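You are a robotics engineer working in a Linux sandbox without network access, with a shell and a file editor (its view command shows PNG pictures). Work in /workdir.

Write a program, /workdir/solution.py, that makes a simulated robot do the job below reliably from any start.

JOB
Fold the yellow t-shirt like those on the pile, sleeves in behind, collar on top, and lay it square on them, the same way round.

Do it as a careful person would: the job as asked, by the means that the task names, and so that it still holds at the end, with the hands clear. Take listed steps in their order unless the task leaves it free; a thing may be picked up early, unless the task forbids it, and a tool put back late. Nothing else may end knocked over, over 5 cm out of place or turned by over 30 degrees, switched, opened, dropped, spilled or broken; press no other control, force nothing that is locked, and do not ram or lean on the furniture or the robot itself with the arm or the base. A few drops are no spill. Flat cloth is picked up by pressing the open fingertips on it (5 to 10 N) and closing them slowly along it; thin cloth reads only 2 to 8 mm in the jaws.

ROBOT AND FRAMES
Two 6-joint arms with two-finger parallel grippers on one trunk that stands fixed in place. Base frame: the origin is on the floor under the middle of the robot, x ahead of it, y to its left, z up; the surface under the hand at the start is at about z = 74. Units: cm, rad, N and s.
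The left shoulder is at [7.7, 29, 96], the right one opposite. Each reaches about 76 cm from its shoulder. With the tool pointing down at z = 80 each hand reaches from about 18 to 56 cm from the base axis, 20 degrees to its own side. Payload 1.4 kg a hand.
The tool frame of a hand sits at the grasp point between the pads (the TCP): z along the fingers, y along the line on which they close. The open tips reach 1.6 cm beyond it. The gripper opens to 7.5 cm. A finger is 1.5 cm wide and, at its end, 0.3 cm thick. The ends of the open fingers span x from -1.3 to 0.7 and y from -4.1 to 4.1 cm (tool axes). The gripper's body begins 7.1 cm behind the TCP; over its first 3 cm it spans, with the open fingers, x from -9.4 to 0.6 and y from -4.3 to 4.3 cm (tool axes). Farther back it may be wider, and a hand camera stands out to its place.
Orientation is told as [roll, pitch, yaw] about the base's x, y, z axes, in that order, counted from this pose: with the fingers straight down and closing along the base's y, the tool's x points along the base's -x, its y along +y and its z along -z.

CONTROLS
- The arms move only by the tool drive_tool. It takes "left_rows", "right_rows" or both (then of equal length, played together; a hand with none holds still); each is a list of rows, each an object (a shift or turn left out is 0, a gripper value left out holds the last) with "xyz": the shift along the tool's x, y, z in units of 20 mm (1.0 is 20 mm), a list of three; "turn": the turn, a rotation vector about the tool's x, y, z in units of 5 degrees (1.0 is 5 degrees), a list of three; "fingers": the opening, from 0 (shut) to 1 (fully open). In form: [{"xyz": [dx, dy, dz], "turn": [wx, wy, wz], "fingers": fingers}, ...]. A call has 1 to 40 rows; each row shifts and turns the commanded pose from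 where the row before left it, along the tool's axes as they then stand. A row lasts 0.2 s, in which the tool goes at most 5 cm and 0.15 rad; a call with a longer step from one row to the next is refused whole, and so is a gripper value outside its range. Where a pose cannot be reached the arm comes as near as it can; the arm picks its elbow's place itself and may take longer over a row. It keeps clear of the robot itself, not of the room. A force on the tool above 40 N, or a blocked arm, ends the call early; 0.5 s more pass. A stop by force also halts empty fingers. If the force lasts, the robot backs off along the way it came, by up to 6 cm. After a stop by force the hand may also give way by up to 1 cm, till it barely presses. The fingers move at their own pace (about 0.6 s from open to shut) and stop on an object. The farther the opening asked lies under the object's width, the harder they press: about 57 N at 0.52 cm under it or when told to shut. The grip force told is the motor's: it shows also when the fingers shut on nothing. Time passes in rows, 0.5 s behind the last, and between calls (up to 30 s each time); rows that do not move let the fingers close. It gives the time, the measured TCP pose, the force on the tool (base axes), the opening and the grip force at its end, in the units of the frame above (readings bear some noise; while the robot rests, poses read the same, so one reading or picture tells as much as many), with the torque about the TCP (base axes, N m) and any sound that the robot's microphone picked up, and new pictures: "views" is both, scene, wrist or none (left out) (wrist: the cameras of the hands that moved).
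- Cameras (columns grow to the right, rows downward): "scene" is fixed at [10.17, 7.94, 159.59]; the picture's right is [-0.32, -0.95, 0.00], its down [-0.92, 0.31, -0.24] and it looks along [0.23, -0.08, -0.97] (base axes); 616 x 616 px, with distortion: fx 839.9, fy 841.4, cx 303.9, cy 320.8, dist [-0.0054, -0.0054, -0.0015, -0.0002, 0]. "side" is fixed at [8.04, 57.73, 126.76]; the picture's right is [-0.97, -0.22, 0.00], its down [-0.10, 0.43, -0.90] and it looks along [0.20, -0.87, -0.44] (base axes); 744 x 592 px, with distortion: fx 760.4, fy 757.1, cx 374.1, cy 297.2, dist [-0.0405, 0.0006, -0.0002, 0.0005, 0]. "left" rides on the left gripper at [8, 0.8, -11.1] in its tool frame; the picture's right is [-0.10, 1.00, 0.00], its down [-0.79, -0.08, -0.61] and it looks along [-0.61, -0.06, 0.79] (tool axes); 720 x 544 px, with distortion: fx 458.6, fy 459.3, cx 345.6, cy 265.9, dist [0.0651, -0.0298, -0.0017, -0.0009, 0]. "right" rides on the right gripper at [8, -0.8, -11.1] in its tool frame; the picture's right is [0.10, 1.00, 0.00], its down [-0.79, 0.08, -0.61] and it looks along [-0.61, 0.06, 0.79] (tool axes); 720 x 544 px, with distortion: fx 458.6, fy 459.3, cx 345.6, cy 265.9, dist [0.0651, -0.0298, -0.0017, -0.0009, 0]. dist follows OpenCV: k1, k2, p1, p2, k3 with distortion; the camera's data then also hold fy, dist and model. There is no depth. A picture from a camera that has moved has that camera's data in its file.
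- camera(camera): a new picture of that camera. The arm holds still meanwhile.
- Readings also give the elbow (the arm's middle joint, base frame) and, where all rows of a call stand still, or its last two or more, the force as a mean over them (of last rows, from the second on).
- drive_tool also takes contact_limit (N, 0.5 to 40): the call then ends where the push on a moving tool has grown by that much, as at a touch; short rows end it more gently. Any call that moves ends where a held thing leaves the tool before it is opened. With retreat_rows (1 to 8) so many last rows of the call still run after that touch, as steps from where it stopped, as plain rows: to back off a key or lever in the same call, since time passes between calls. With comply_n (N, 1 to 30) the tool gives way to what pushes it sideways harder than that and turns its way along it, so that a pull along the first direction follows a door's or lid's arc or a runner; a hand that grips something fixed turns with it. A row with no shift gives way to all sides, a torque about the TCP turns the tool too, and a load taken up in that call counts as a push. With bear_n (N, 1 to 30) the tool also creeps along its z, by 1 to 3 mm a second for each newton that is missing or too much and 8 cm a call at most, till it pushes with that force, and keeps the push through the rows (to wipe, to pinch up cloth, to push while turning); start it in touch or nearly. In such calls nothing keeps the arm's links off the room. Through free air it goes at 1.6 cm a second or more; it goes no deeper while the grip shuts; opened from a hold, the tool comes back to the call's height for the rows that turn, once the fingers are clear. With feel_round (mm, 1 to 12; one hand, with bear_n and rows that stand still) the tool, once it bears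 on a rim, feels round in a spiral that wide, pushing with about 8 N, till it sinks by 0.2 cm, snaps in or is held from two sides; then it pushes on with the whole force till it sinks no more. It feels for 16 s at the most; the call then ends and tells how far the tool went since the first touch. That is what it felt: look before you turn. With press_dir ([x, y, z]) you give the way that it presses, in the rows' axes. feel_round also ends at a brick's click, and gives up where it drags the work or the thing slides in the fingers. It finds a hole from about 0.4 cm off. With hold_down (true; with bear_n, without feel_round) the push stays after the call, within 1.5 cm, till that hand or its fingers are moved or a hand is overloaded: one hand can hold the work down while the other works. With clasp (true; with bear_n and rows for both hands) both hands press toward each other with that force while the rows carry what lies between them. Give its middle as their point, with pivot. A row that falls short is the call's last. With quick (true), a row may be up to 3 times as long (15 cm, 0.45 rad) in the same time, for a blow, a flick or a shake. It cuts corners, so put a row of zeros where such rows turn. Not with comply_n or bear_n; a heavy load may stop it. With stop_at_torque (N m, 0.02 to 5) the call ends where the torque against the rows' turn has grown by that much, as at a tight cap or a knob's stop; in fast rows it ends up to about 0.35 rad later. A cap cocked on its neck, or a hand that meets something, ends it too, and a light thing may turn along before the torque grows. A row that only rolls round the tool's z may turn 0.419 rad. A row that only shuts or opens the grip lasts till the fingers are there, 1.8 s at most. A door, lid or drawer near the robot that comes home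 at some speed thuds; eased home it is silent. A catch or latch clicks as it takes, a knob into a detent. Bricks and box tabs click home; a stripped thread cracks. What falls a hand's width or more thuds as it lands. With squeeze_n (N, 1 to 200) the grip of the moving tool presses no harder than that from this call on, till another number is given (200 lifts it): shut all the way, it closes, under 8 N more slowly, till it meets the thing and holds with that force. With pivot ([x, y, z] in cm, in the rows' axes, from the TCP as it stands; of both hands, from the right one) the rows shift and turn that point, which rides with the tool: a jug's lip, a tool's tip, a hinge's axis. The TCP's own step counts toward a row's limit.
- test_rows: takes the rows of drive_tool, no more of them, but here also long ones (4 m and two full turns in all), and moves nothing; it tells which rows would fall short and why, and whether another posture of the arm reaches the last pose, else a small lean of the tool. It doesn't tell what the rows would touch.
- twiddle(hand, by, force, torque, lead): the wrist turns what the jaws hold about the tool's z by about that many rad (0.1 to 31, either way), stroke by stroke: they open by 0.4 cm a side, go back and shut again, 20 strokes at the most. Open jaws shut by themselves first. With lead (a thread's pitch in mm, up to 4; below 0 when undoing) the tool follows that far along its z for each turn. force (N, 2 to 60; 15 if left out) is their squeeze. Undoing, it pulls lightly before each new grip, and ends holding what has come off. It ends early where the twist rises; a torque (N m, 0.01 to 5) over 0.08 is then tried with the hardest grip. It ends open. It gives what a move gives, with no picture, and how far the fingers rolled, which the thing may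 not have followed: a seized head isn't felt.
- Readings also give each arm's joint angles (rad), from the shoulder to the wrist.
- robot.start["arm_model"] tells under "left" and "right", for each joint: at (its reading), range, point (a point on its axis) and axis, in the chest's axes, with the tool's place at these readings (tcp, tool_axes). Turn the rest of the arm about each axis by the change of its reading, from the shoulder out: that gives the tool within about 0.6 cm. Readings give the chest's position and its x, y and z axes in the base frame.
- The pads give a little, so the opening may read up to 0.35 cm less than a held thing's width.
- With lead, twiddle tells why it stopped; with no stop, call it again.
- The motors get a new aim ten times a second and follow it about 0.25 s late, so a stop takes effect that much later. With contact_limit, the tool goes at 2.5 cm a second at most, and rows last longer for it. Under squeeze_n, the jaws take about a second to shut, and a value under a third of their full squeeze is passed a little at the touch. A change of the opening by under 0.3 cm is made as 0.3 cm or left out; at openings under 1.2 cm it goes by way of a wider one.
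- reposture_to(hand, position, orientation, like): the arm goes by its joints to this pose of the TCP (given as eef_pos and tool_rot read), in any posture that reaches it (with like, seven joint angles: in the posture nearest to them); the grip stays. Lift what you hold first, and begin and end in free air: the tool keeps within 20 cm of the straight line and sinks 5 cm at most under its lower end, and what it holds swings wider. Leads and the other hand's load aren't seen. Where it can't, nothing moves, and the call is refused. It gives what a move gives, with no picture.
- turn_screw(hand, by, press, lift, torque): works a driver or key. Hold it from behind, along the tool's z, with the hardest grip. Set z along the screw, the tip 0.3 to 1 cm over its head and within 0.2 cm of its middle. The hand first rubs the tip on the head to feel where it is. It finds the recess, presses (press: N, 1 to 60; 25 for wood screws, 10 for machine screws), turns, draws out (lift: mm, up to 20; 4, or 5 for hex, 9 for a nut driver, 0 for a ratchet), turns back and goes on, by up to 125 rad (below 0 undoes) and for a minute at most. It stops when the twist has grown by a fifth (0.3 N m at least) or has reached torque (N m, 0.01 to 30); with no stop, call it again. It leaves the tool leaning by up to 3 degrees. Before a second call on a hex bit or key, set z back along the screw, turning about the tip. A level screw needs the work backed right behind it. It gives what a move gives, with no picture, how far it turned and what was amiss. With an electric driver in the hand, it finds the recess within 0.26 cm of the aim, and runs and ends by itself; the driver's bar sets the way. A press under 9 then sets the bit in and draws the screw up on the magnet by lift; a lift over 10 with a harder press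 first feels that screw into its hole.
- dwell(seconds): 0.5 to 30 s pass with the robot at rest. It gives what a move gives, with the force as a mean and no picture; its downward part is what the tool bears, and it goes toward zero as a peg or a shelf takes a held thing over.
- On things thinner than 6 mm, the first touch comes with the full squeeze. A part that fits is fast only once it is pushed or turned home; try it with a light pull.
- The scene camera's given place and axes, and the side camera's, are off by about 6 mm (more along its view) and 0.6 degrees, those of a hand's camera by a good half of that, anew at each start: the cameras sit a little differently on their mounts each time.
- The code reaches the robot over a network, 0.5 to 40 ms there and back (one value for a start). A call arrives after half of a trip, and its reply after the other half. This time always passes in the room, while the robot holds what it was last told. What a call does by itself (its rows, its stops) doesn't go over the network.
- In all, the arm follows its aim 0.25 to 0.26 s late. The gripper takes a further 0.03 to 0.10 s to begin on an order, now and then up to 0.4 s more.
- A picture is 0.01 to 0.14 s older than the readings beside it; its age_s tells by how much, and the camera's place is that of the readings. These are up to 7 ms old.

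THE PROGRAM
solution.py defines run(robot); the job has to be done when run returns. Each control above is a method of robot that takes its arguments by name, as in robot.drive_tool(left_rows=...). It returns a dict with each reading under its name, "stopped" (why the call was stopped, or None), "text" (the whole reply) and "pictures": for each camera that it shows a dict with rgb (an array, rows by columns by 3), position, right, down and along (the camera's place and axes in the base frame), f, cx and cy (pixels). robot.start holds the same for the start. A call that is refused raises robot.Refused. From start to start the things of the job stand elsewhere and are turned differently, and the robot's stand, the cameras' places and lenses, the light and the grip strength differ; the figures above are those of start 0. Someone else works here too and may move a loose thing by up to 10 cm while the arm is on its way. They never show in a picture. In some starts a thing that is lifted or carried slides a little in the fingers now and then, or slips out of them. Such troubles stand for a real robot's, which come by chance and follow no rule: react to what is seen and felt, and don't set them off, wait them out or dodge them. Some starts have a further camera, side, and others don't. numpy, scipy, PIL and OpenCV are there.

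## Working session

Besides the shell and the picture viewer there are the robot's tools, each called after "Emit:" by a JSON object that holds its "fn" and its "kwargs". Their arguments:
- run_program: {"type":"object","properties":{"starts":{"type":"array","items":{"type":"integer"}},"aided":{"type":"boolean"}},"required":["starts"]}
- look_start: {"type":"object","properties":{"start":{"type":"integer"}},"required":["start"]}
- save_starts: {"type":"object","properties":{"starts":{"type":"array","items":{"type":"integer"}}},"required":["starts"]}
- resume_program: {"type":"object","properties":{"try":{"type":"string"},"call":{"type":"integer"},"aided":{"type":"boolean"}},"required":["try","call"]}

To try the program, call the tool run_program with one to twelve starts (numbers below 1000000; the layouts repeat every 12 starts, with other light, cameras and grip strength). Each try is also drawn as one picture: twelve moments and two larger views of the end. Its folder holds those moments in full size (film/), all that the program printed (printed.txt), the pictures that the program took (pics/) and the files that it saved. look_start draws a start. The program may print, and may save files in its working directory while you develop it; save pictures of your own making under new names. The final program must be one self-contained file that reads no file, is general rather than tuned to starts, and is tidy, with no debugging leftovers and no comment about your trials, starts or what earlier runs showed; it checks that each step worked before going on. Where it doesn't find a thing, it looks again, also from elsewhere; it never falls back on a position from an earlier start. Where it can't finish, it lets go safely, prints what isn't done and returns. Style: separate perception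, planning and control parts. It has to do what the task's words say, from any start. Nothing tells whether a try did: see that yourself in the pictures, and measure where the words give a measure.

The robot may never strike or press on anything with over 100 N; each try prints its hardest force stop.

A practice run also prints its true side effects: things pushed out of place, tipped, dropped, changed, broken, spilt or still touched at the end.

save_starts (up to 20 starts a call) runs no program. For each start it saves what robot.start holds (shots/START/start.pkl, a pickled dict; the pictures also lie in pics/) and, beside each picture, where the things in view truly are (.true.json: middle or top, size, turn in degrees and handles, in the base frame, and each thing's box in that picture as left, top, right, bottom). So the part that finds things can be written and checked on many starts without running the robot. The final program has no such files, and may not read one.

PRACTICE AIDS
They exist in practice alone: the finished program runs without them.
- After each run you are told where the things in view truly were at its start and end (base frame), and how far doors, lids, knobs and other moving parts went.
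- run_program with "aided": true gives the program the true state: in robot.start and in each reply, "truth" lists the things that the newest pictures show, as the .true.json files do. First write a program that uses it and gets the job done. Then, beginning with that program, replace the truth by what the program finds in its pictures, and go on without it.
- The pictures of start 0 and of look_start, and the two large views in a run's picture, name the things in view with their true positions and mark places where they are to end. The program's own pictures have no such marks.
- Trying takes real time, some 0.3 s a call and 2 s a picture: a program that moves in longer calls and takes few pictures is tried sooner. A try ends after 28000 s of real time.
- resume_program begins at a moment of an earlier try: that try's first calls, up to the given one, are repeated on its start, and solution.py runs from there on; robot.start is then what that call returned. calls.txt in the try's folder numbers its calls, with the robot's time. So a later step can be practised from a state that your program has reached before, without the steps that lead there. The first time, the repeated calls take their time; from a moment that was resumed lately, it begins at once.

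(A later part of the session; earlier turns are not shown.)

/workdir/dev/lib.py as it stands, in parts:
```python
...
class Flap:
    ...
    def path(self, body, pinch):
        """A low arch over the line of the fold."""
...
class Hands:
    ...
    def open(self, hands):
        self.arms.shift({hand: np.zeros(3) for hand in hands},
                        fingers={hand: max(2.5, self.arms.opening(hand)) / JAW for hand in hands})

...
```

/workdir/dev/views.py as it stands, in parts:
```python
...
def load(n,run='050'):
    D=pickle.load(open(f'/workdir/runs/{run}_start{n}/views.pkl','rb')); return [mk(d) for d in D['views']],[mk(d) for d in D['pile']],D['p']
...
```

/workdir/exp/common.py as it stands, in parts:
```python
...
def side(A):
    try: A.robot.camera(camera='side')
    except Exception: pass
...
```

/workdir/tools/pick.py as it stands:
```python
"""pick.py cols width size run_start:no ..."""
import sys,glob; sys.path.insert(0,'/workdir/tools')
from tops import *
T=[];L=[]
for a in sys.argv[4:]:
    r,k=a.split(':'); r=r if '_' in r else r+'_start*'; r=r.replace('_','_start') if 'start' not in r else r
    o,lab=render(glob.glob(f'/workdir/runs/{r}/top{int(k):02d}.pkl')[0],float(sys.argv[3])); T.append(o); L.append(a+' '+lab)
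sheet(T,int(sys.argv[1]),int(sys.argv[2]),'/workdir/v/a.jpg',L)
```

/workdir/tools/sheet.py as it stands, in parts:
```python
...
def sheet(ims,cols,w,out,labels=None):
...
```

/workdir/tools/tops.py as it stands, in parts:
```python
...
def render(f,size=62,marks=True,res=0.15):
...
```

```bash
cd /workdir; cut -c1-170 runs/072_start5/log.txt | sed -n '/STRIP/,$p' | grep -v "w7\.[45]" | grep -E "^  |STEP" | head -60; cat > tools/mix.py <<'E'
"""mix.py run : top views from the 2nd on, then side snaps and the last wrist pictures"""
import sys,glob,os; sys.path.insert(0,'/workdir/tools')
from tops import *
d=glob.glob(f'/workdir/runs/{sys.argv[1]}_start*')[0]; T=[];L=[]
for f in sorted(glob.glob(d+'/top*.pkl'))[int(os.environ.get('F',1)):]: o,l=render(f,30,marks=not os.environ.get('NM')); T.append(o); L.append(f[-6:-4])
crop=eval(os.environ.get('CROP','np.s_[120:540,250:670]'))
if not os.environ.get('NS'):
  for f in sorted(glob.glob(d+'/pics/*side.png')): T.append(cv2.imread(f)[crop]); L.append(f[-12:-4])
for f in sorted(glob.glob(d+'/pics/*right.png'))[-int(os.environ.get('R',1)):]: T.append(cv2.imread(f)[:420,150:570]); L.append(f[-13:-4])
sheet(T,int(os.environ.get('C',4)),int(os.environ.get('W',320)),'/workdir/v/a.jpg',L)
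E
python3 tools/mix.py 072
```

```text
  STRIP (43.0,-0.5,185) size [38.  17.8] h0.6 fill 0.95 stray 0.9
  pinch {'left': (array([27.6,  4.3]), -2.0, array([-11., -41.])), 'right': (array([28.6, -8. ]), 1.0, array([-9., 23.]))} 1.13
  close left [-0.1 -0.1] 0.44
  close right [-0.1  0.1] 0.58
  weak left 0.0
  HELD [0.29, 0.34] 12.3
  HALVE [14.9  0. ] 33.895107168289414 4.096140110999347
  hem at 27.198089820336893
STEP lay_on_pile t 491.8 call 327
  T [[54.4, 5.7, 74.6], [51.6, -3.8, 74.8], [48.8, -1.0, 75.2], [44.9, 6.2, 75.1]] [55.5, 1.3, 75.2] 0.28 78.5
  SURVEY 2 area 340 t 497.4 cpu 5 real 128
  PACKET (46.7,-0.3,9) size [19.1 18.8] h1.5 fill 0.95 stray 0.5
  pinch {'left': (array([49.7,  7.1]), 0.0, array([  2., -11.])), 'right': (array([51.8, -5.9]), -1.0, array([10., 13.]))} 0.09
  close left [-0.4  0.4] 0.4
  close right [-0.4 -0.6] 0.35
  HELD [0.74, 0.41] 13.2
  drop 14.098536235919099
STEP inspect t 531.0 call 351
  violation 3.88
  violation 4.87
  violation 8.78
  skipped a view
  T [[38.7, -33.3, 80.9], [34.3, -43.4, 80.9], [31.6, -39.9, 80.9], [27.5, -32.4, 81.1]] [38.9, -38.0, 80.9] 0.28 84.6
  SURVEY 3 area 350 t 543.0 cpu 10 real 256
  FINAL (30.1,-40.2,2) size [18.6 20.3] h8.0 fill 0.93 stray 0.7 [ 0.8 -0.7] 0.0
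```

View /workdir/v/a.jpg

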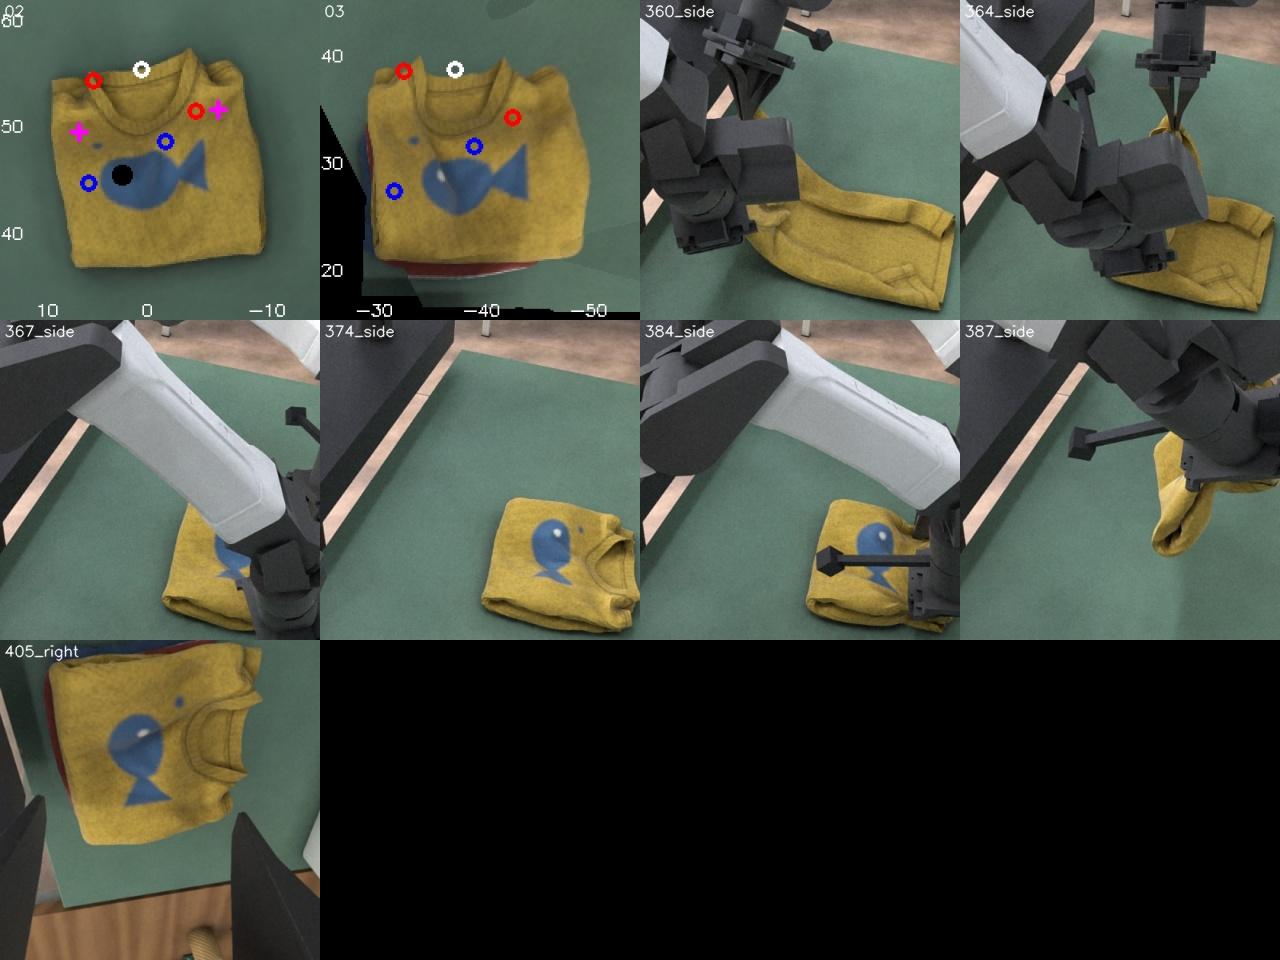

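```bash
cd /workdir; for r in 067 068 069 072; do grep -h -E "^  (T|FLAT|STRIP|PACKET|FINAL) " runs/${r}_start5/log.txt | sed -E 's/\[\[.*\]\] //' | cut -c1-110; echo; done; python3 - <<'E'
import pickle
d=pickle.load(open('/workdir/runs/072_start5/top03.pkl','rb'))
for t in d['truth']: print(t)
E
cut -c1-200 runs/072_start5/log.txt | sed -n '/HELD .0.74/,$p' | head -8
```

```text
  T [24.4, -1.4, 74.2] 0.92 77.5
  FLAT (42.3,-0.2,182) folds[] misfit 0.31 [57. 26.] None
  T [24.8, -1.2, 74.2] 0.82 77.6
  T [24.8, -1.0, 74.2] 0.54 77.7
  STRIP (42.8,-0.1,181) size [37.4 19.4] h0.6 fill 0.92 stray 0.5
  T [25.1, -1.2, 74.2] 0.33 77.9
  T [25.1, -1.2, 74.2] 0.33 77.9
  PACKET (35.2,-0.2,182) size [21.9 20.1] h1.5 fill 0.92 stray 0.3
  T [41.0, -42.4, 77.5] 0.38 83.5
  FINAL (29.9,-39.7,359) size [20.2 23.3] h7.0 fill 0.87 stray 0.7 [0.4 0.1] -3.0

  T [24.4, -1.4, 74.2] 0.92 77.5
  FLAT (42.3,-0.2,182) folds[] misfit 0.31 [57. 26.] None
  T [24.7, -1.3, 74.2] 0.79 77.6
  T [24.8, -1.3, 74.2] 0.53 77.5
  STRIP (42.9,-0.1,184) size [37.7 18.3] h0.6 fill 0.95 stray 0.6
  T [25.0, -1.3, 74.2] 0.28 78.4
  T [25.0, -1.3, 74.2] 0.28 78.4
  PACKET (33.5,-0.9,175) size [18.5 20.3] h1.5 fill 0.91 stray 0.6

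  T [24.4, -1.4, 74.2] 0.92 77.5
  FLAT (42.3,-0.2,182) folds[] misfit 0.31 [57. 26.] None
  T [24.7, -1.3, 74.2] 0.86 77.5
  T [24.7, -1.3, 74.2] 0.82 77.5
  T [24.6, -1.3, 74.2] 0.52 77.2
  STRIP (42.9,-0.5,185) size [38.  17.8] h0.6 fill 0.96 stray 0.9
  T [25.9, -1.2, 74.2] 0.28 80.0
  T [25.9, -1.2, 74.2] 0.28 80.0
  PACKET (32.0,-1.4,172) size [20.3 18.8] h1.5 fill 0.86 stray 0.2
  T [24.4, -22.6, 74.2] 0.31 84.7
  FINAL (29.7,-34.1,38) size [15.3 29.3] h7.5 fill 0.74 stray 0.8 [0.6 5.5] 36.0

  T [24.6, -1.3, 74.2] 0.52 77.2
  STRIP (43.0,-0.5,185) size [38.  17.8] h0.6 fill 0.95 stray 0.9
  T [55.5, 1.3, 75.2] 0.28 78.5
  PACKET (46.7,-0.3,9) size [19.1 18.8] h1.5 fill 0.95 stray 0.5
  T [38.9, -38.0, 80.9] 0.28 84.6
  FINAL (30.1,-40.2,2) size [18.6 20.3] h8.0 fill 0.93 stray 0.7 [ 0.8 -0.7] 0.0

{'name': 'yellow t-shirt', 'centre': [29.4, -39.1, 81.6], 'corners': [[21.3, -30.7, 81.6], [21.7, -48.6, 81.7], [37.3, -47.7, 80.6], [39.1, -30.7, 80.7]], 'top_z': 84.6, 'own_corners': [[38.7, -33.3, 80.9], [34.3, -43.4, 80.9], [31.6, -39.9, 80.9], [27.5, -32.4, 81.1]], 'lies_open': 0.28, 'neck': [38.9, -38.0, 80.9]}
{'name': 'folded red t-shirt', 'centre': [29.7, -39.0, 79.1], 'size': [18.0, 19.9, 2.0], 'yaw': -88.0, 'tilt': 0, 'foot_top_z': [78.1, 80.1]}
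{'name': 'folded white t-shirt', 'centre': [29.7, -39.5, 77.0], 'size': [18.0, 19.9, 2.0], 'yaw': -87.0, 'tilt': 0, 'foot_top_z': [75.8, 78.3]}
{'name': 'folded blue t-shirt', 'centre': [30.2, -39.1, 75.0], 'size': [18.0, 19.9, 2.0], 'yaw': -90.0, 'tilt': 0, 'foot_top_z': [73.7, 76.2]}
  HELD [0.74, 0.41] 13.2
t=518.7 (19s) l:[45.4 5.9 96.2] e[ 0.4 -0.3 -0.6] 1.5d F[ 1. 1. -1.] w0.43 r:[47.4 -6.9 96.3] e[ 0.4 -0.1 -0.5] 1.6d F[ 1. 0. -3.] w0.39  
t=524.5 (26s) l:[ 19.9 -32.5 96.6] e[ 0.3 0.5 -0.4] 2.0d F[-1. 4. -1.] w0.42 r:[ 19.7 -45.7 97.1] e[-0.3 0.5 0. ] 0.3d F[-0. 2. -2.] w0.38  
  drop 14.098536235919099
t=528.2 (15s) l:[ 33.5 -32.6 82.4] e[-0.2 -0. -0.1] 1.6d F[-2. 5. 0.] w0.42 r:[ 33.5 -45.6 82.6] e[-0.6 0.1 0.1] 0.6d F[0. 0. 0.] w0.38  
t=529.1 (4s) l:[ 33.8 -32.9 82.7] e[ 0.2 -0.4 0.2] 1.6d F[-2. 6. 0.] w2.52 r:[ 33.6 -45.7 82.5] e[-0.4 0.1 0. ] 0.3d F[ 1. -1. 0.] w2.48  
t=531.0 (6s) l:[ 33.9 -30.5 88.1] e[ 0.4 -0.5 -0.4] 1.5d F[-0. -1. -2.] w2.52 r:[ 34.1 -48.4 88.3] e[-0.1 -0.1 -0.2] 1.0d F[ 1. 1. -1.] w2.48  
STEP inspect t 531.0 call 351
```

```bash
cd /workdir; for s in 2 3 4 8; do echo "== $s"; grep -E "SURVEY|LAYOUT|LAY |FLAT|HELD|GAP|lane" runs/052_start$s/log.txt | cut -c1-150 | awk '/SURVEY/{n=$2} {print n": "$0}' | grep -B2 -A6 "LAY shoulders" | grep -v SURVEY | cut -c1-140; done 2>/dev/null | head -90
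```

```text
== 2
8:   LAYOUT (38.8,9.6,301) folds[(236, 11.8)] misfit 1.11 [44.1  2.3] 1 [('shoulders', 0.0, 0.9)]
8:   LAY shoulders 0.0
8:   lane (31.5,9.0,10) 4.0
8:   HELD [0.22, 0.22] 27.1
8:   GAP 27.1 31.6
9:   FLAT (41.7,16.9,181) folds[] misfit 2.04 [91.  5.] None
10:   LAYOUT (39.4,14.0,195) folds[(359, 10.5)] misfit 0.63 None -1 [('shoulders', 0.0, 0.1), ('hem', 2.0, 0.8), ('side', 3.5, 2.4)]
10:   LAY shoulders 0.0
10:   lane (31.5,9.0,10) 4.0
10:   HELD [0.28, 0.31] 33.2
10:   GAP 33.2 35.6
11:   FLAT (41.0,13.5,111) folds[] misfit 1.86 [1. 9.] None
--
16:   LAYOUT (40.2,2.5,199) folds[(49, 17.9)] misfit 0.85 [31.9 -0.5] 1 [('side', 3.5, 2.9), ('shoulders', 7.0, 0.4), ('hem', 7.0, 0.8), ('s
16:   LAY shoulders 7.0
16:   lane (27.0,9.0,0) 17.1
16:   HELD [0.22, 0.31] 23.5
16:   GAP 23.5 25.9
17:   LAYOUT (34.8,3.2,171) folds[(43, 12.8)] misfit 0.98 [26.7  3.6] 1 [('hem', 7.0, 0.4)]
17:   LAY hem 7.0
== 3
6:   LAYOUT (32.5,11.5,318) folds[(223, 7.2)] misfit 0.60 [37.9  7.2] 1 [('shoulders', 0.0, 0.9)]
6:   LAY shoulders 0.0
6:   lane (28.5,4.5,0) 3.9
6:   HELD [0.18, 0.18] 20.0
6:   GAP 20.0 25.8
7:   FLAT (42.7,7.6,179) folds[] misfit 0.42 [56.  0.] None
--
9:   LAYOUT (42.5,-4.2,355) folds[(312, 15.7)] misfit 1.09 [48.8 -4.9] 1 [('shoulders', 0.0, 1.2), ('hem', 2.0, 0.5), ('side', 3.5, 3.8), ('
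9:   LAY shoulders 0.0
9:   lane (28.5,4.5,0) 3.9
9:   HELD [0.22, 0.3] 14.2
9:   GAP 14.2 14.8
10:   FLAT (39.6,6.5,163) folds[] misfit 2.11 [0. 0.] None
--
19:   LAYOUT (44.9,-4.5,353) folds[(267, 8.2)] misfit 0.86 [51.4  0.1] 1 [('shoulders', 0.0, 2.4), ('side', 3.5, 1.5)]
19:   LAY shoulders 0.0
19:   lane (28.5,4.5,0) 3.9
19:   HELD [0.18, 0.33] 18.5
19:   GAP 18.5 21.7
== 4
8:   LAYOUT (38.0,7.9,307) folds[(225, 7.3)] misfit 0.47 [42.2  3.2] 1 [('shoulders', 0.0, 1.3)]
8:   LAY shoulders 0.0
8:   lane (30.0,0.0,0) 3.4
8:   HELD [0.23, 0.27] 23.3
8:   GAP 23.3 27.9
9:   FLAT (41.6,0.7,184) folds[] misfit 0.21 [46. 38.] None
9:   HELD [0.16] 0.0
--
14:   LAYOUT (42.9,-6.6,80) folds[(197, 2.9)] misfit 1.01 None -1 [('shoulders', 0.0, 1.9)]
14:   LAY shoulders 0.0
14:   lane (30.0,0.0,0) 3.4
14:   HELD [0.2, 0.55] 26.1
14:   GAP 26.1 31.1
15:   FLAT (37.3,-4.0,188) folds[] misfit 2.33 [90. 43.] None
--
17:   LAYOUT (39.6,4.0,291) folds[(162, 16.3)] misfit 0.80 [41.8 -2.9] 1 [('shoulders', 0.0, 2.2), ('shoulders', 7.0, 2.8), ('side', 3.5, 0.
17:   LAY shoulders 0.0
17:   lane (30.0,0.0,0) 3.4
17:   HELD [0.16, 0.2] 23.7
17:   GAP 23.7 31.0
== 8
13:   LAYOUT (41.8,6.3,284) folds[(16, 14.5)] misfit 0.71 [42.5  0.9] 1 [('shoulders', 0.0, 0.8), ('hem', 2.0, 1.5), ('side', 3.5, 0.6)]
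13:   LAY shoulders 0.0
13:   lane (31.5,6.0,0) 3.8
13:   HELD [0.34, 0.21] 28.2
13:   GAP 28.2 33.1
14:   FLAT (39.0,12.6,116) folds[] misfit 1.74 [ 9. 31.] [30.3  9.2]
--
16:   LAYOUT (41.2,6.3,356) folds[(182, 16.8)] misfit 0.81 [48.9  5.4] 1 [('shoulders', 0.0, 0.1), ('hem', 2.0, 0.2), ('side', 3.5, 3.2)]
16:   LAY shoulders 0.0
16:   lane (31.5,6.0,0) 3.8
16:   HELD [0.16, 0.21] 27.9
16:   GAP 27.9 34.9
17:   FLAT (43.1,6.2,177) folds[] misfit 1.84 [44. 52.] None
18:   LAYOUT (41.7,6.4,179) folds[(2, 11.2)] misfit 0.48 None -1 [('shoulders', 0.0, 0.1), ('hem', 2.0, 1.1)]
18:   LAY shoulders 0.0
18:   lane (31.5,6.0,0) 3.8
18:   HELD [0.21, 0.31] 33.2
18:   GAP 33.2 35.6
19:   FLAT (39.2,5.2,176) folds[] misfit 1.97 [31. 35.] None
```

```bash
cd /workdir; python3 tools/pick.py 6 215 56 052_2:7 052_2:8 052_2:9 052_2:11 052_3:6 052_3:7  052_3:9 052_3:10 052_3:19 052_4:8 052_4:14 052_4:15 052_4:17 052_8:12 052_8:13 052_8:14 052_8:16 052_8:17 052_8:19 052_1:8 052_1:9 052_1:10 052_6:5 052_6:6
```

```text
(no output)
```

View /workdir/v/a.jpg

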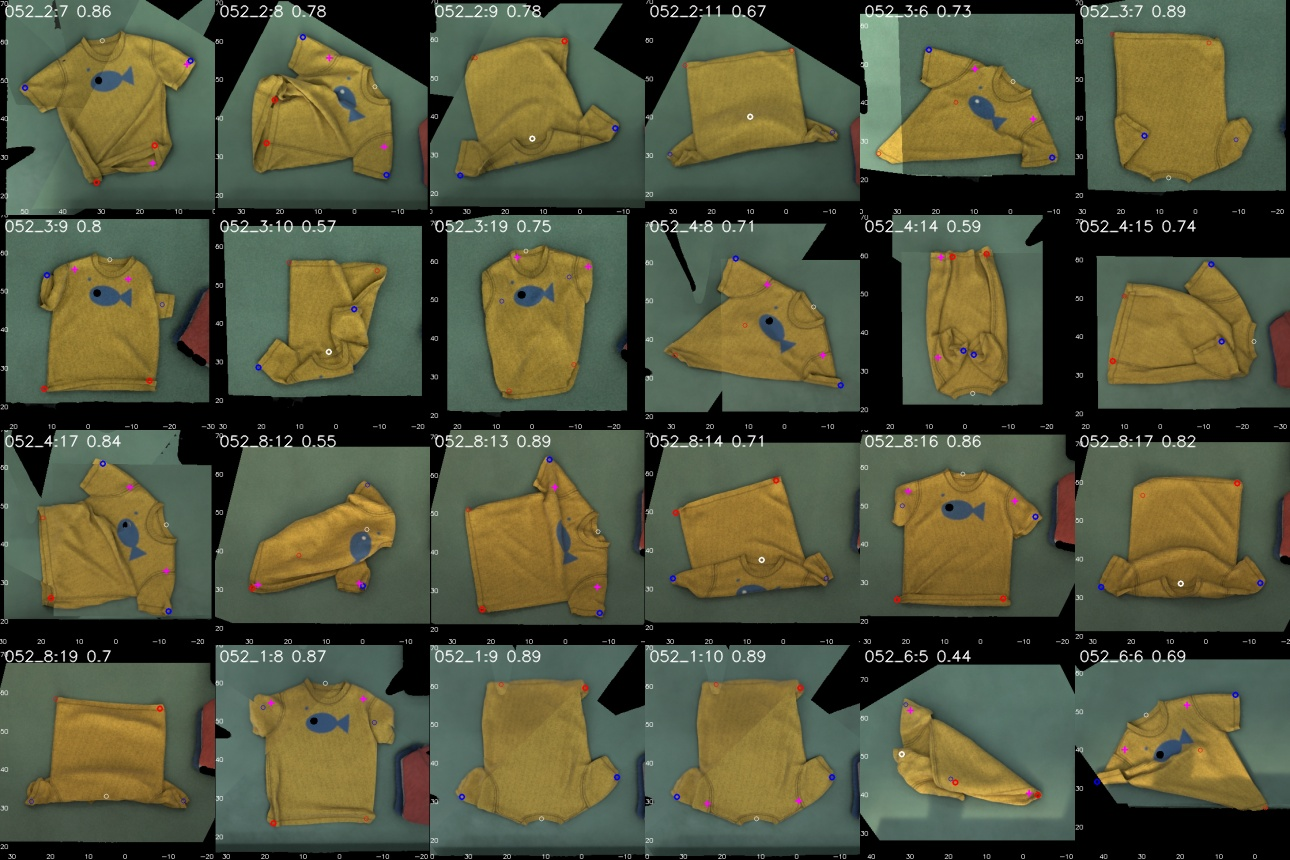

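```bash
cd /workdir; for s in 10 11 0; do echo "== $s"; grep -E "SURVEY|LAYOUT|LAY |ENDS|GAP" runs/052_start$s/log.txt | awk '/SURVEY/{n=$2;a=$4; next} {print n"("a"): "$0}' | grep -v "one tip"| cut -c1-130 | head -24; done; python3 tools/pick.py 7 184 60 052_10:{3,4,5,6,7,8,9} 052_11:{4,5,6,7,8,9,10} 052_0:{3,4,5,6,7,8,9,10,11,12,13,14,15,18}
```

```text
== 10
5(490):   ENDS 30.8 0.2
6(656):   LAYOUT (53.7,27.6,180) folds[(147, 2.4)] misfit 0.87 [45.9 31.2] 1 [('shoulders', 7.0, 0.5)]
6(656):   LAY shoulders 7.0
6(656):   GAP 23.6 28.4
7(1122):   LAYOUT (48.7,21.8,172) folds[(278, 19.2)] misfit 0.45 [41.8 22.9] 1 [('shoulders', 7.0, 0.3)]
7(1122):   LAY shoulders 7.0
7(1122):   GAP 23.5 30.0
8(1133):   LAYOUT (47.9,20.0,185) folds[(96, 15.8)] misfit 0.35 [40.4 19.7] 1 [('shoulders', 7.0, 0.3)]
8(1133):   LAY shoulders 7.0
8(1133):   GAP 24.0 30.1
9(1150):   LAYOUT (47.2,20.9,183) folds[] misfit 0.53 [39.5 20.8] 1 [('shoulders', 7.0, 0.3)]
9(1150):   LAY shoulders 7.0
9(1150):   GAP 23.7 28.7
10(1159):   LAYOUT (47.7,20.3,182) folds[] misfit 0.45 [39.8 20.2] 1 [('shoulders', 7.0, 0.3)]
10(1159):   LAY shoulders 7.0
10(1159):   GAP 23.6 29.9
11(1145):   LAYOUT (48.1,20.8,179) folds[] misfit 0.45 [40.5 21.1] 1 [('shoulders', 7.0, 0.3)]
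11(1145):   LAY shoulders 7.0
11(1145):   GAP 23.4 28.6
14(450):   ENDS 35.9 0.2
14(450):   LAY ends
14(450):   GAP 35.9 43.2
== 11
5(481):   ENDS 39.5 0.1
5(481):   LAY ends
5(481):   GAP 39.5 43.2
6(885):   LAYOUT (31.6,32.9,42) folds[(139, 7.6)] misfit 0.61 None -1 [('side', 3.5, 1.6)]
6(885):   LAY side 3.5
6(885):   GAP 27.0 33.1
7(1082):   LAYOUT (43.8,29.3,20) folds[(94, 15.5)] misfit 0.67 [51.4 29.8] 1 [('hem', 2.0, 0.3), ('side', 3.5, 3.1)]
7(1082):   LAY hem 2.0
7(1082):   GAP 25.1 31.0
8(1093):   LAYOUT (44.8,21.6,342) folds[(272, 13.5)] misfit 0.67 [52.1 20.4] 1 [('hem', 2.0, 0.5)]
8(1093):   LAY hem 2.0
8(1093):   GAP 25.4 31.6
9(1116):   LAYOUT (45.0,20.6,340) folds[(275, 13.5)] misfit 0.79 [52.4 19.6] 1 [('hem', 2.0, 0.5)]
9(1116):   LAY hem 2.0
9(1116):   GAP 25.8 31.6
10(1100):   LAYOUT (44.5,20.6,341) folds[(274, 13.4)] misfit 0.77 [51.8 19.8] 1 [('hem', 2.0, 0.5)]
10(1100):   LAY hem 2.0
10(1100):   GAP 25.6 31.4
11(1113):   LAYOUT (45.3,21.3,354) folds[(90, 14.7)] misfit 0.80 [52. 18.] 1 [('hem', 2.0, 0.4), ('side', 3.5, 3.4)]
11(1113):   LAY side 3.5
11(1113):   GAP 28.1 33.1
14(555):   ENDS 38.3 0.1
14(555):   LAY ends
14(555):   GAP 38.3 43.2
== 0
5(392):   ENDS 34.6 0.1
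6(418):   ENDS 33.8 0.1
7(497):   ENDS 34.1 0.5
7(497):   LAY ends
7(497):   GAP 34.1 41.2
10(406):   ENDS 29.9 0.1
11(566):   ENDS 34.8 0.1
12(495):   ENDS 32.8 0.1
12(495):   LAY ends
12(495):   GAP 32.8 41.1
15(494):   ENDS 32.8 0.2
16(431):   ENDS 31.8 0.2
17(503):   ENDS 31.8 0.2
18(521):   ENDS 34.4 0.2
18(521):   LAY ends
18(521):   GAP 34.4 43.9
19(625):   LAYOUT (21.9,8.7,125) folds[(53, 0.2)] misfit 0.66 [23.6 16.8] -1 [('shoulders', 0.0, 1.2)]
19(625):   LAY shoulders 0.0
19(625):   GAP 19.7 24.4
```

View /workdir/v/a.jpg

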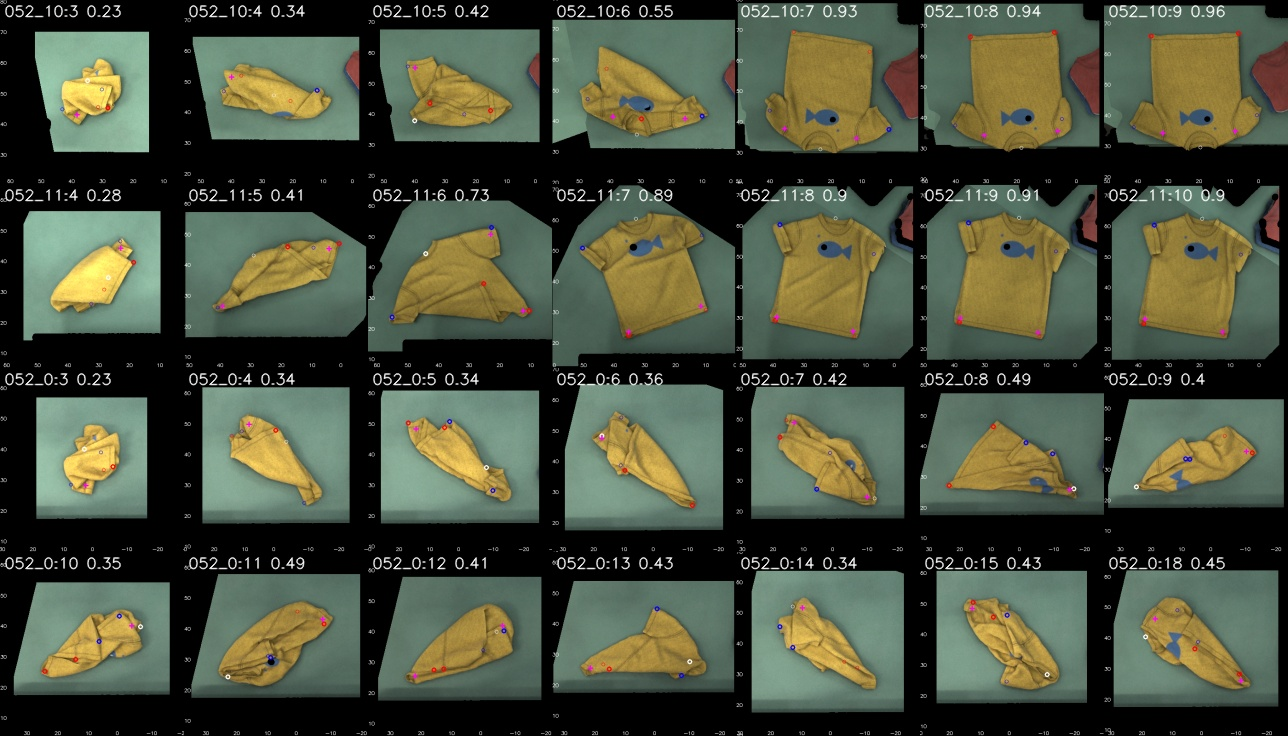

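```bash
cd /workdir; for s in 7 9 8; do echo "== $s"; grep -B11 -E "TROUBLE" runs/052_start$s/log.txt | grep -vE "close|^  T " | cut -c1-175 ; done | head -60
```

```text
== 7
t=182.3 (1s) l:[46.  2.7 78.5] e[-0.4 0.3 -0.3] 1.3d F[ 3. 0. -0.] w3.5 r:[33.6 -2.5 78.7] e[-0.2 0.1 -0.1] 0.2d F[-1. -2. 1.] w3.5  
t=183.6 (5s) l:[46.9 2.6 76.8] e[-0.4 0.1 -0. ] 0.9d F[-6. 1. 1.] w3.5  
t=187.7 (15s) l:[45.5 2.5 75.2] e[-0.3 -0.9 -0.1] 3.7d F[ 5. -1. 7.] w0.24  
t=188.8 (4s) r:[34. -2.7 76.6] e[-0.3 -0.2 0. ] 0.6d F[ 0. -0. 1.] w3.5  
t=192.8 (14s) r:[35.1 -1.1 74.5] e[ 0.2 -0.2 -0. ] 1.1d F[-2. -3. 8.] w0.26  
  HELD [0.24, 0.26] 12.3
  violation 3.53
  violation 5.33
  violation 7.35
  TROUBLE no safe way for the arms
== 9
t=255.8 (3s) l:[ 68.7 14.9 119.5] e[ 0. 0. -0.] 0.8d F[-4. 2. -2.] w0.15 r:[ 47.6  2.7 118.7] e[-0.1 0.1 -0.3] 1.0d F[3. 1. 2.] w0.22  
t=256.5 (2s) l:[ 69.4 15.2 119.7] e[0.1 0. 0.3] 1.6d F[-5. 0. -4.] w0.15 r:[ 47.1  2.5 118.7] e[-0.  0.1 -0.3] 1.0d F[4. 2. 3.] w0.22  
t=257.3 (2s) l:[ 69.8 15.6 119.8] e[0.1 0.1 0.3] 1.7d F[-4. 2. -3.] w0.15 r:[ 46.6  2.2 118.8] e[ 0.  0.1 -0.2] 0.8d F[3. 2. 2.] w0.22  
t=258.0 (3s) l:[ 70.5 15.8 119.7] e[ 0.2 -0.  0.2] 1.6d F[-4. 0. -2.] w0.15 r:[ 46.1  1.8 118.9] e[ 0.  0.1 -0.1] 0.8d F[4. 1. 2.] w0.22  
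  GAP 22.9 28.0
  violation 0.94
t=264.8 (24s) l:[49.6 51.5 75.4] e[ 0.5 -0.2 0.2] 0.5d F[-1. 0. 4.] w0.15 r:[26.5 38.7 75.8] e[0.4 0.3 0.5] 1.1d F[-2. -4. 2.] w0.22  
t=265.7 (3s) l:[49.7 51.6 75.3] e[ 0.6 -0.1 0.1] 0.7d F[-4. -1. 1.] w2.54 r:[26.3 38.4 75.1] e[ 0.3 0. -0.2] 0.5d F[ 2. 4. -2.] w2.51  
  violation 2.38
  violation 4.59
  violation 6.81
  TROUBLE no safe way for the arms
--
t=421.2 (3s) l:[ 66.9 13.8 119.2] e[-0.  0.1 -0.5] 0.6d F[-6. 1. -4.] w0.34 r:[ 49.7  3.8 118.7] e[-0. -0. -0.7] 1.6d F[5. 2. 3.] w0.22  
t=421.9 (3s) l:[ 67.3 13.9 119.4] e[-0.1 -0.2 -0.4] 0.4d F[-6. -0. -4.] w0.34 r:[ 49.3  3.5 118.8] e[ 0.1 -0.1 -0.6] 1.4d F[5. 2. 2.] w0.22  
t=422.6 (3s) l:[ 67.7 14. 119.4] e[-0.2 -0.4 -0.4] 1.2d F[-8. -1. -4.] w0.34 r:[ 48.9  3.2 118.9] e[ 0.2 -0.1 -0.5] 1.3d F[7. 3. 2.] w0.22  
t=423.4 (3s) l:[ 68.1 13.9 119.2] e[-0.3 -0.7 -0.6] 2.1d F[-8. -1. -3.] w0.34 r:[ 48.7  2.9 119. ] e[ 0.5 -0.1 -0.4] 1.6d F[7. 3. 2.] w0.22  
  GAP 18.5 23.4
  violation 1.02
t=431.7 (47s) l:[46.1 50. 74.8] e[-1. -0.5 -0.4] 2.5d F[-3. -3. 5.] w0.31 r:[28.5 39.2 75.6] e[ 0.7 -0.2 0.4] 2.3d F[-1. -6. 4.] w0.22  
t=432.6 (5s) l:[46.8 50.5 74.9] e[-0.3 -0. -0.3] 0.9d F[-3. -1. 3.] w2.51 r:[28.4 39.7 76.2] e[0.5 0.3 1. ] 2.6d F[-2. -6. 4.] w2.51  
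  violation 2.12
  violation 4.17
  violation 6.59
  TROUBLE no safe way for the arms
== 8
  pinch {'left': (array([32.6, 26.2]), 0.0, array([0., 0.])), 'right': (array([53.2, -5.2]), 0.0, array([16.,  8.]))} 0.13
t=309.5 (5s) l:[31.1 28.2 79.8] e[-0.4 0.2 0.3] 1.1d F[-1. -0. 0.] w4.16 r:[53.5 -7.1 79.8] e[-0.6 0.1 0.3] 1.1d F[-5. -3. -1.] w4.16  
t=310.2 (0s) l:[31.5 28.1 79.6] e[-0.1 0.1 0.1] 0.4d F[-1. -0. 2.] w4.16 r:[53.8 -7. 79.9] e[-0.2 0.2 0.4] 0.5d F[-4. -2. 0.] w4.16  
t=311.7 (3s) l:[31.4 28.3 77.4] e[-0.1 0.1 0.3] 0.8d F[-1. 0. 1.] w4.16  
t=316.0 (13s) l:[32.9 26.7 75. ] e[ 0.1 0.1 -0. ] 1.0d F[-2. -0. 1.] w0.16  
t=317.4 (5s) r:[54.3 -6.8 77.2] e[-0.2 0.2 0.3] 0.6d F[-4. -2. 0.] w4.16  
t=321.5 (18s) r:[54.1 -5.2 74.2] e[ 0.5 -0.2 0. ] 1.5d F[-2. -3. 7.] w0.26  
  HELD [0.16, 0.26] 37.5
t=324.9 (19s) l:[40.2 28.2 96.2] e[0. 0. 0.] 0.0d F[-0. 1. 0.] w0.0 r:[54.3 -6.4 95.3] e[0. 0. 0.] 0.0d F[ 1. 0. -1.] w0.26 stopped in row 9 (left hand): the held thing left t
  TROUBLE a move ended early: stopped in row 9 (left hand): the held thing left the tool; the commanded pose is now the measured one
```

```bash
cd /workdir; L=""; for s in 0 1 2 3 4 5 6 7 8 9 10 11; do for n in $(grep -E "SURVEY|LAY ends" runs/052_start$s/log.txt | awk '/LAY ends/{f=1;next} f{print $2; f=0}'); do L="$L 052_$s:$n"; done; done; echo $L; python3 tools/pick.py 7 184 56 $L
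```

```text
052_0:8 052_0:13 052_0:19 052_1:6 052_2:6 052_3:6 052_3:16 052_4:8 052_5:8 052_5:20 052_6:6 052_6:17 052_7:13 052_7:18 052_8:8 052_8:11 052_9:7 052_9:14 052_11:6 052_11:15
```

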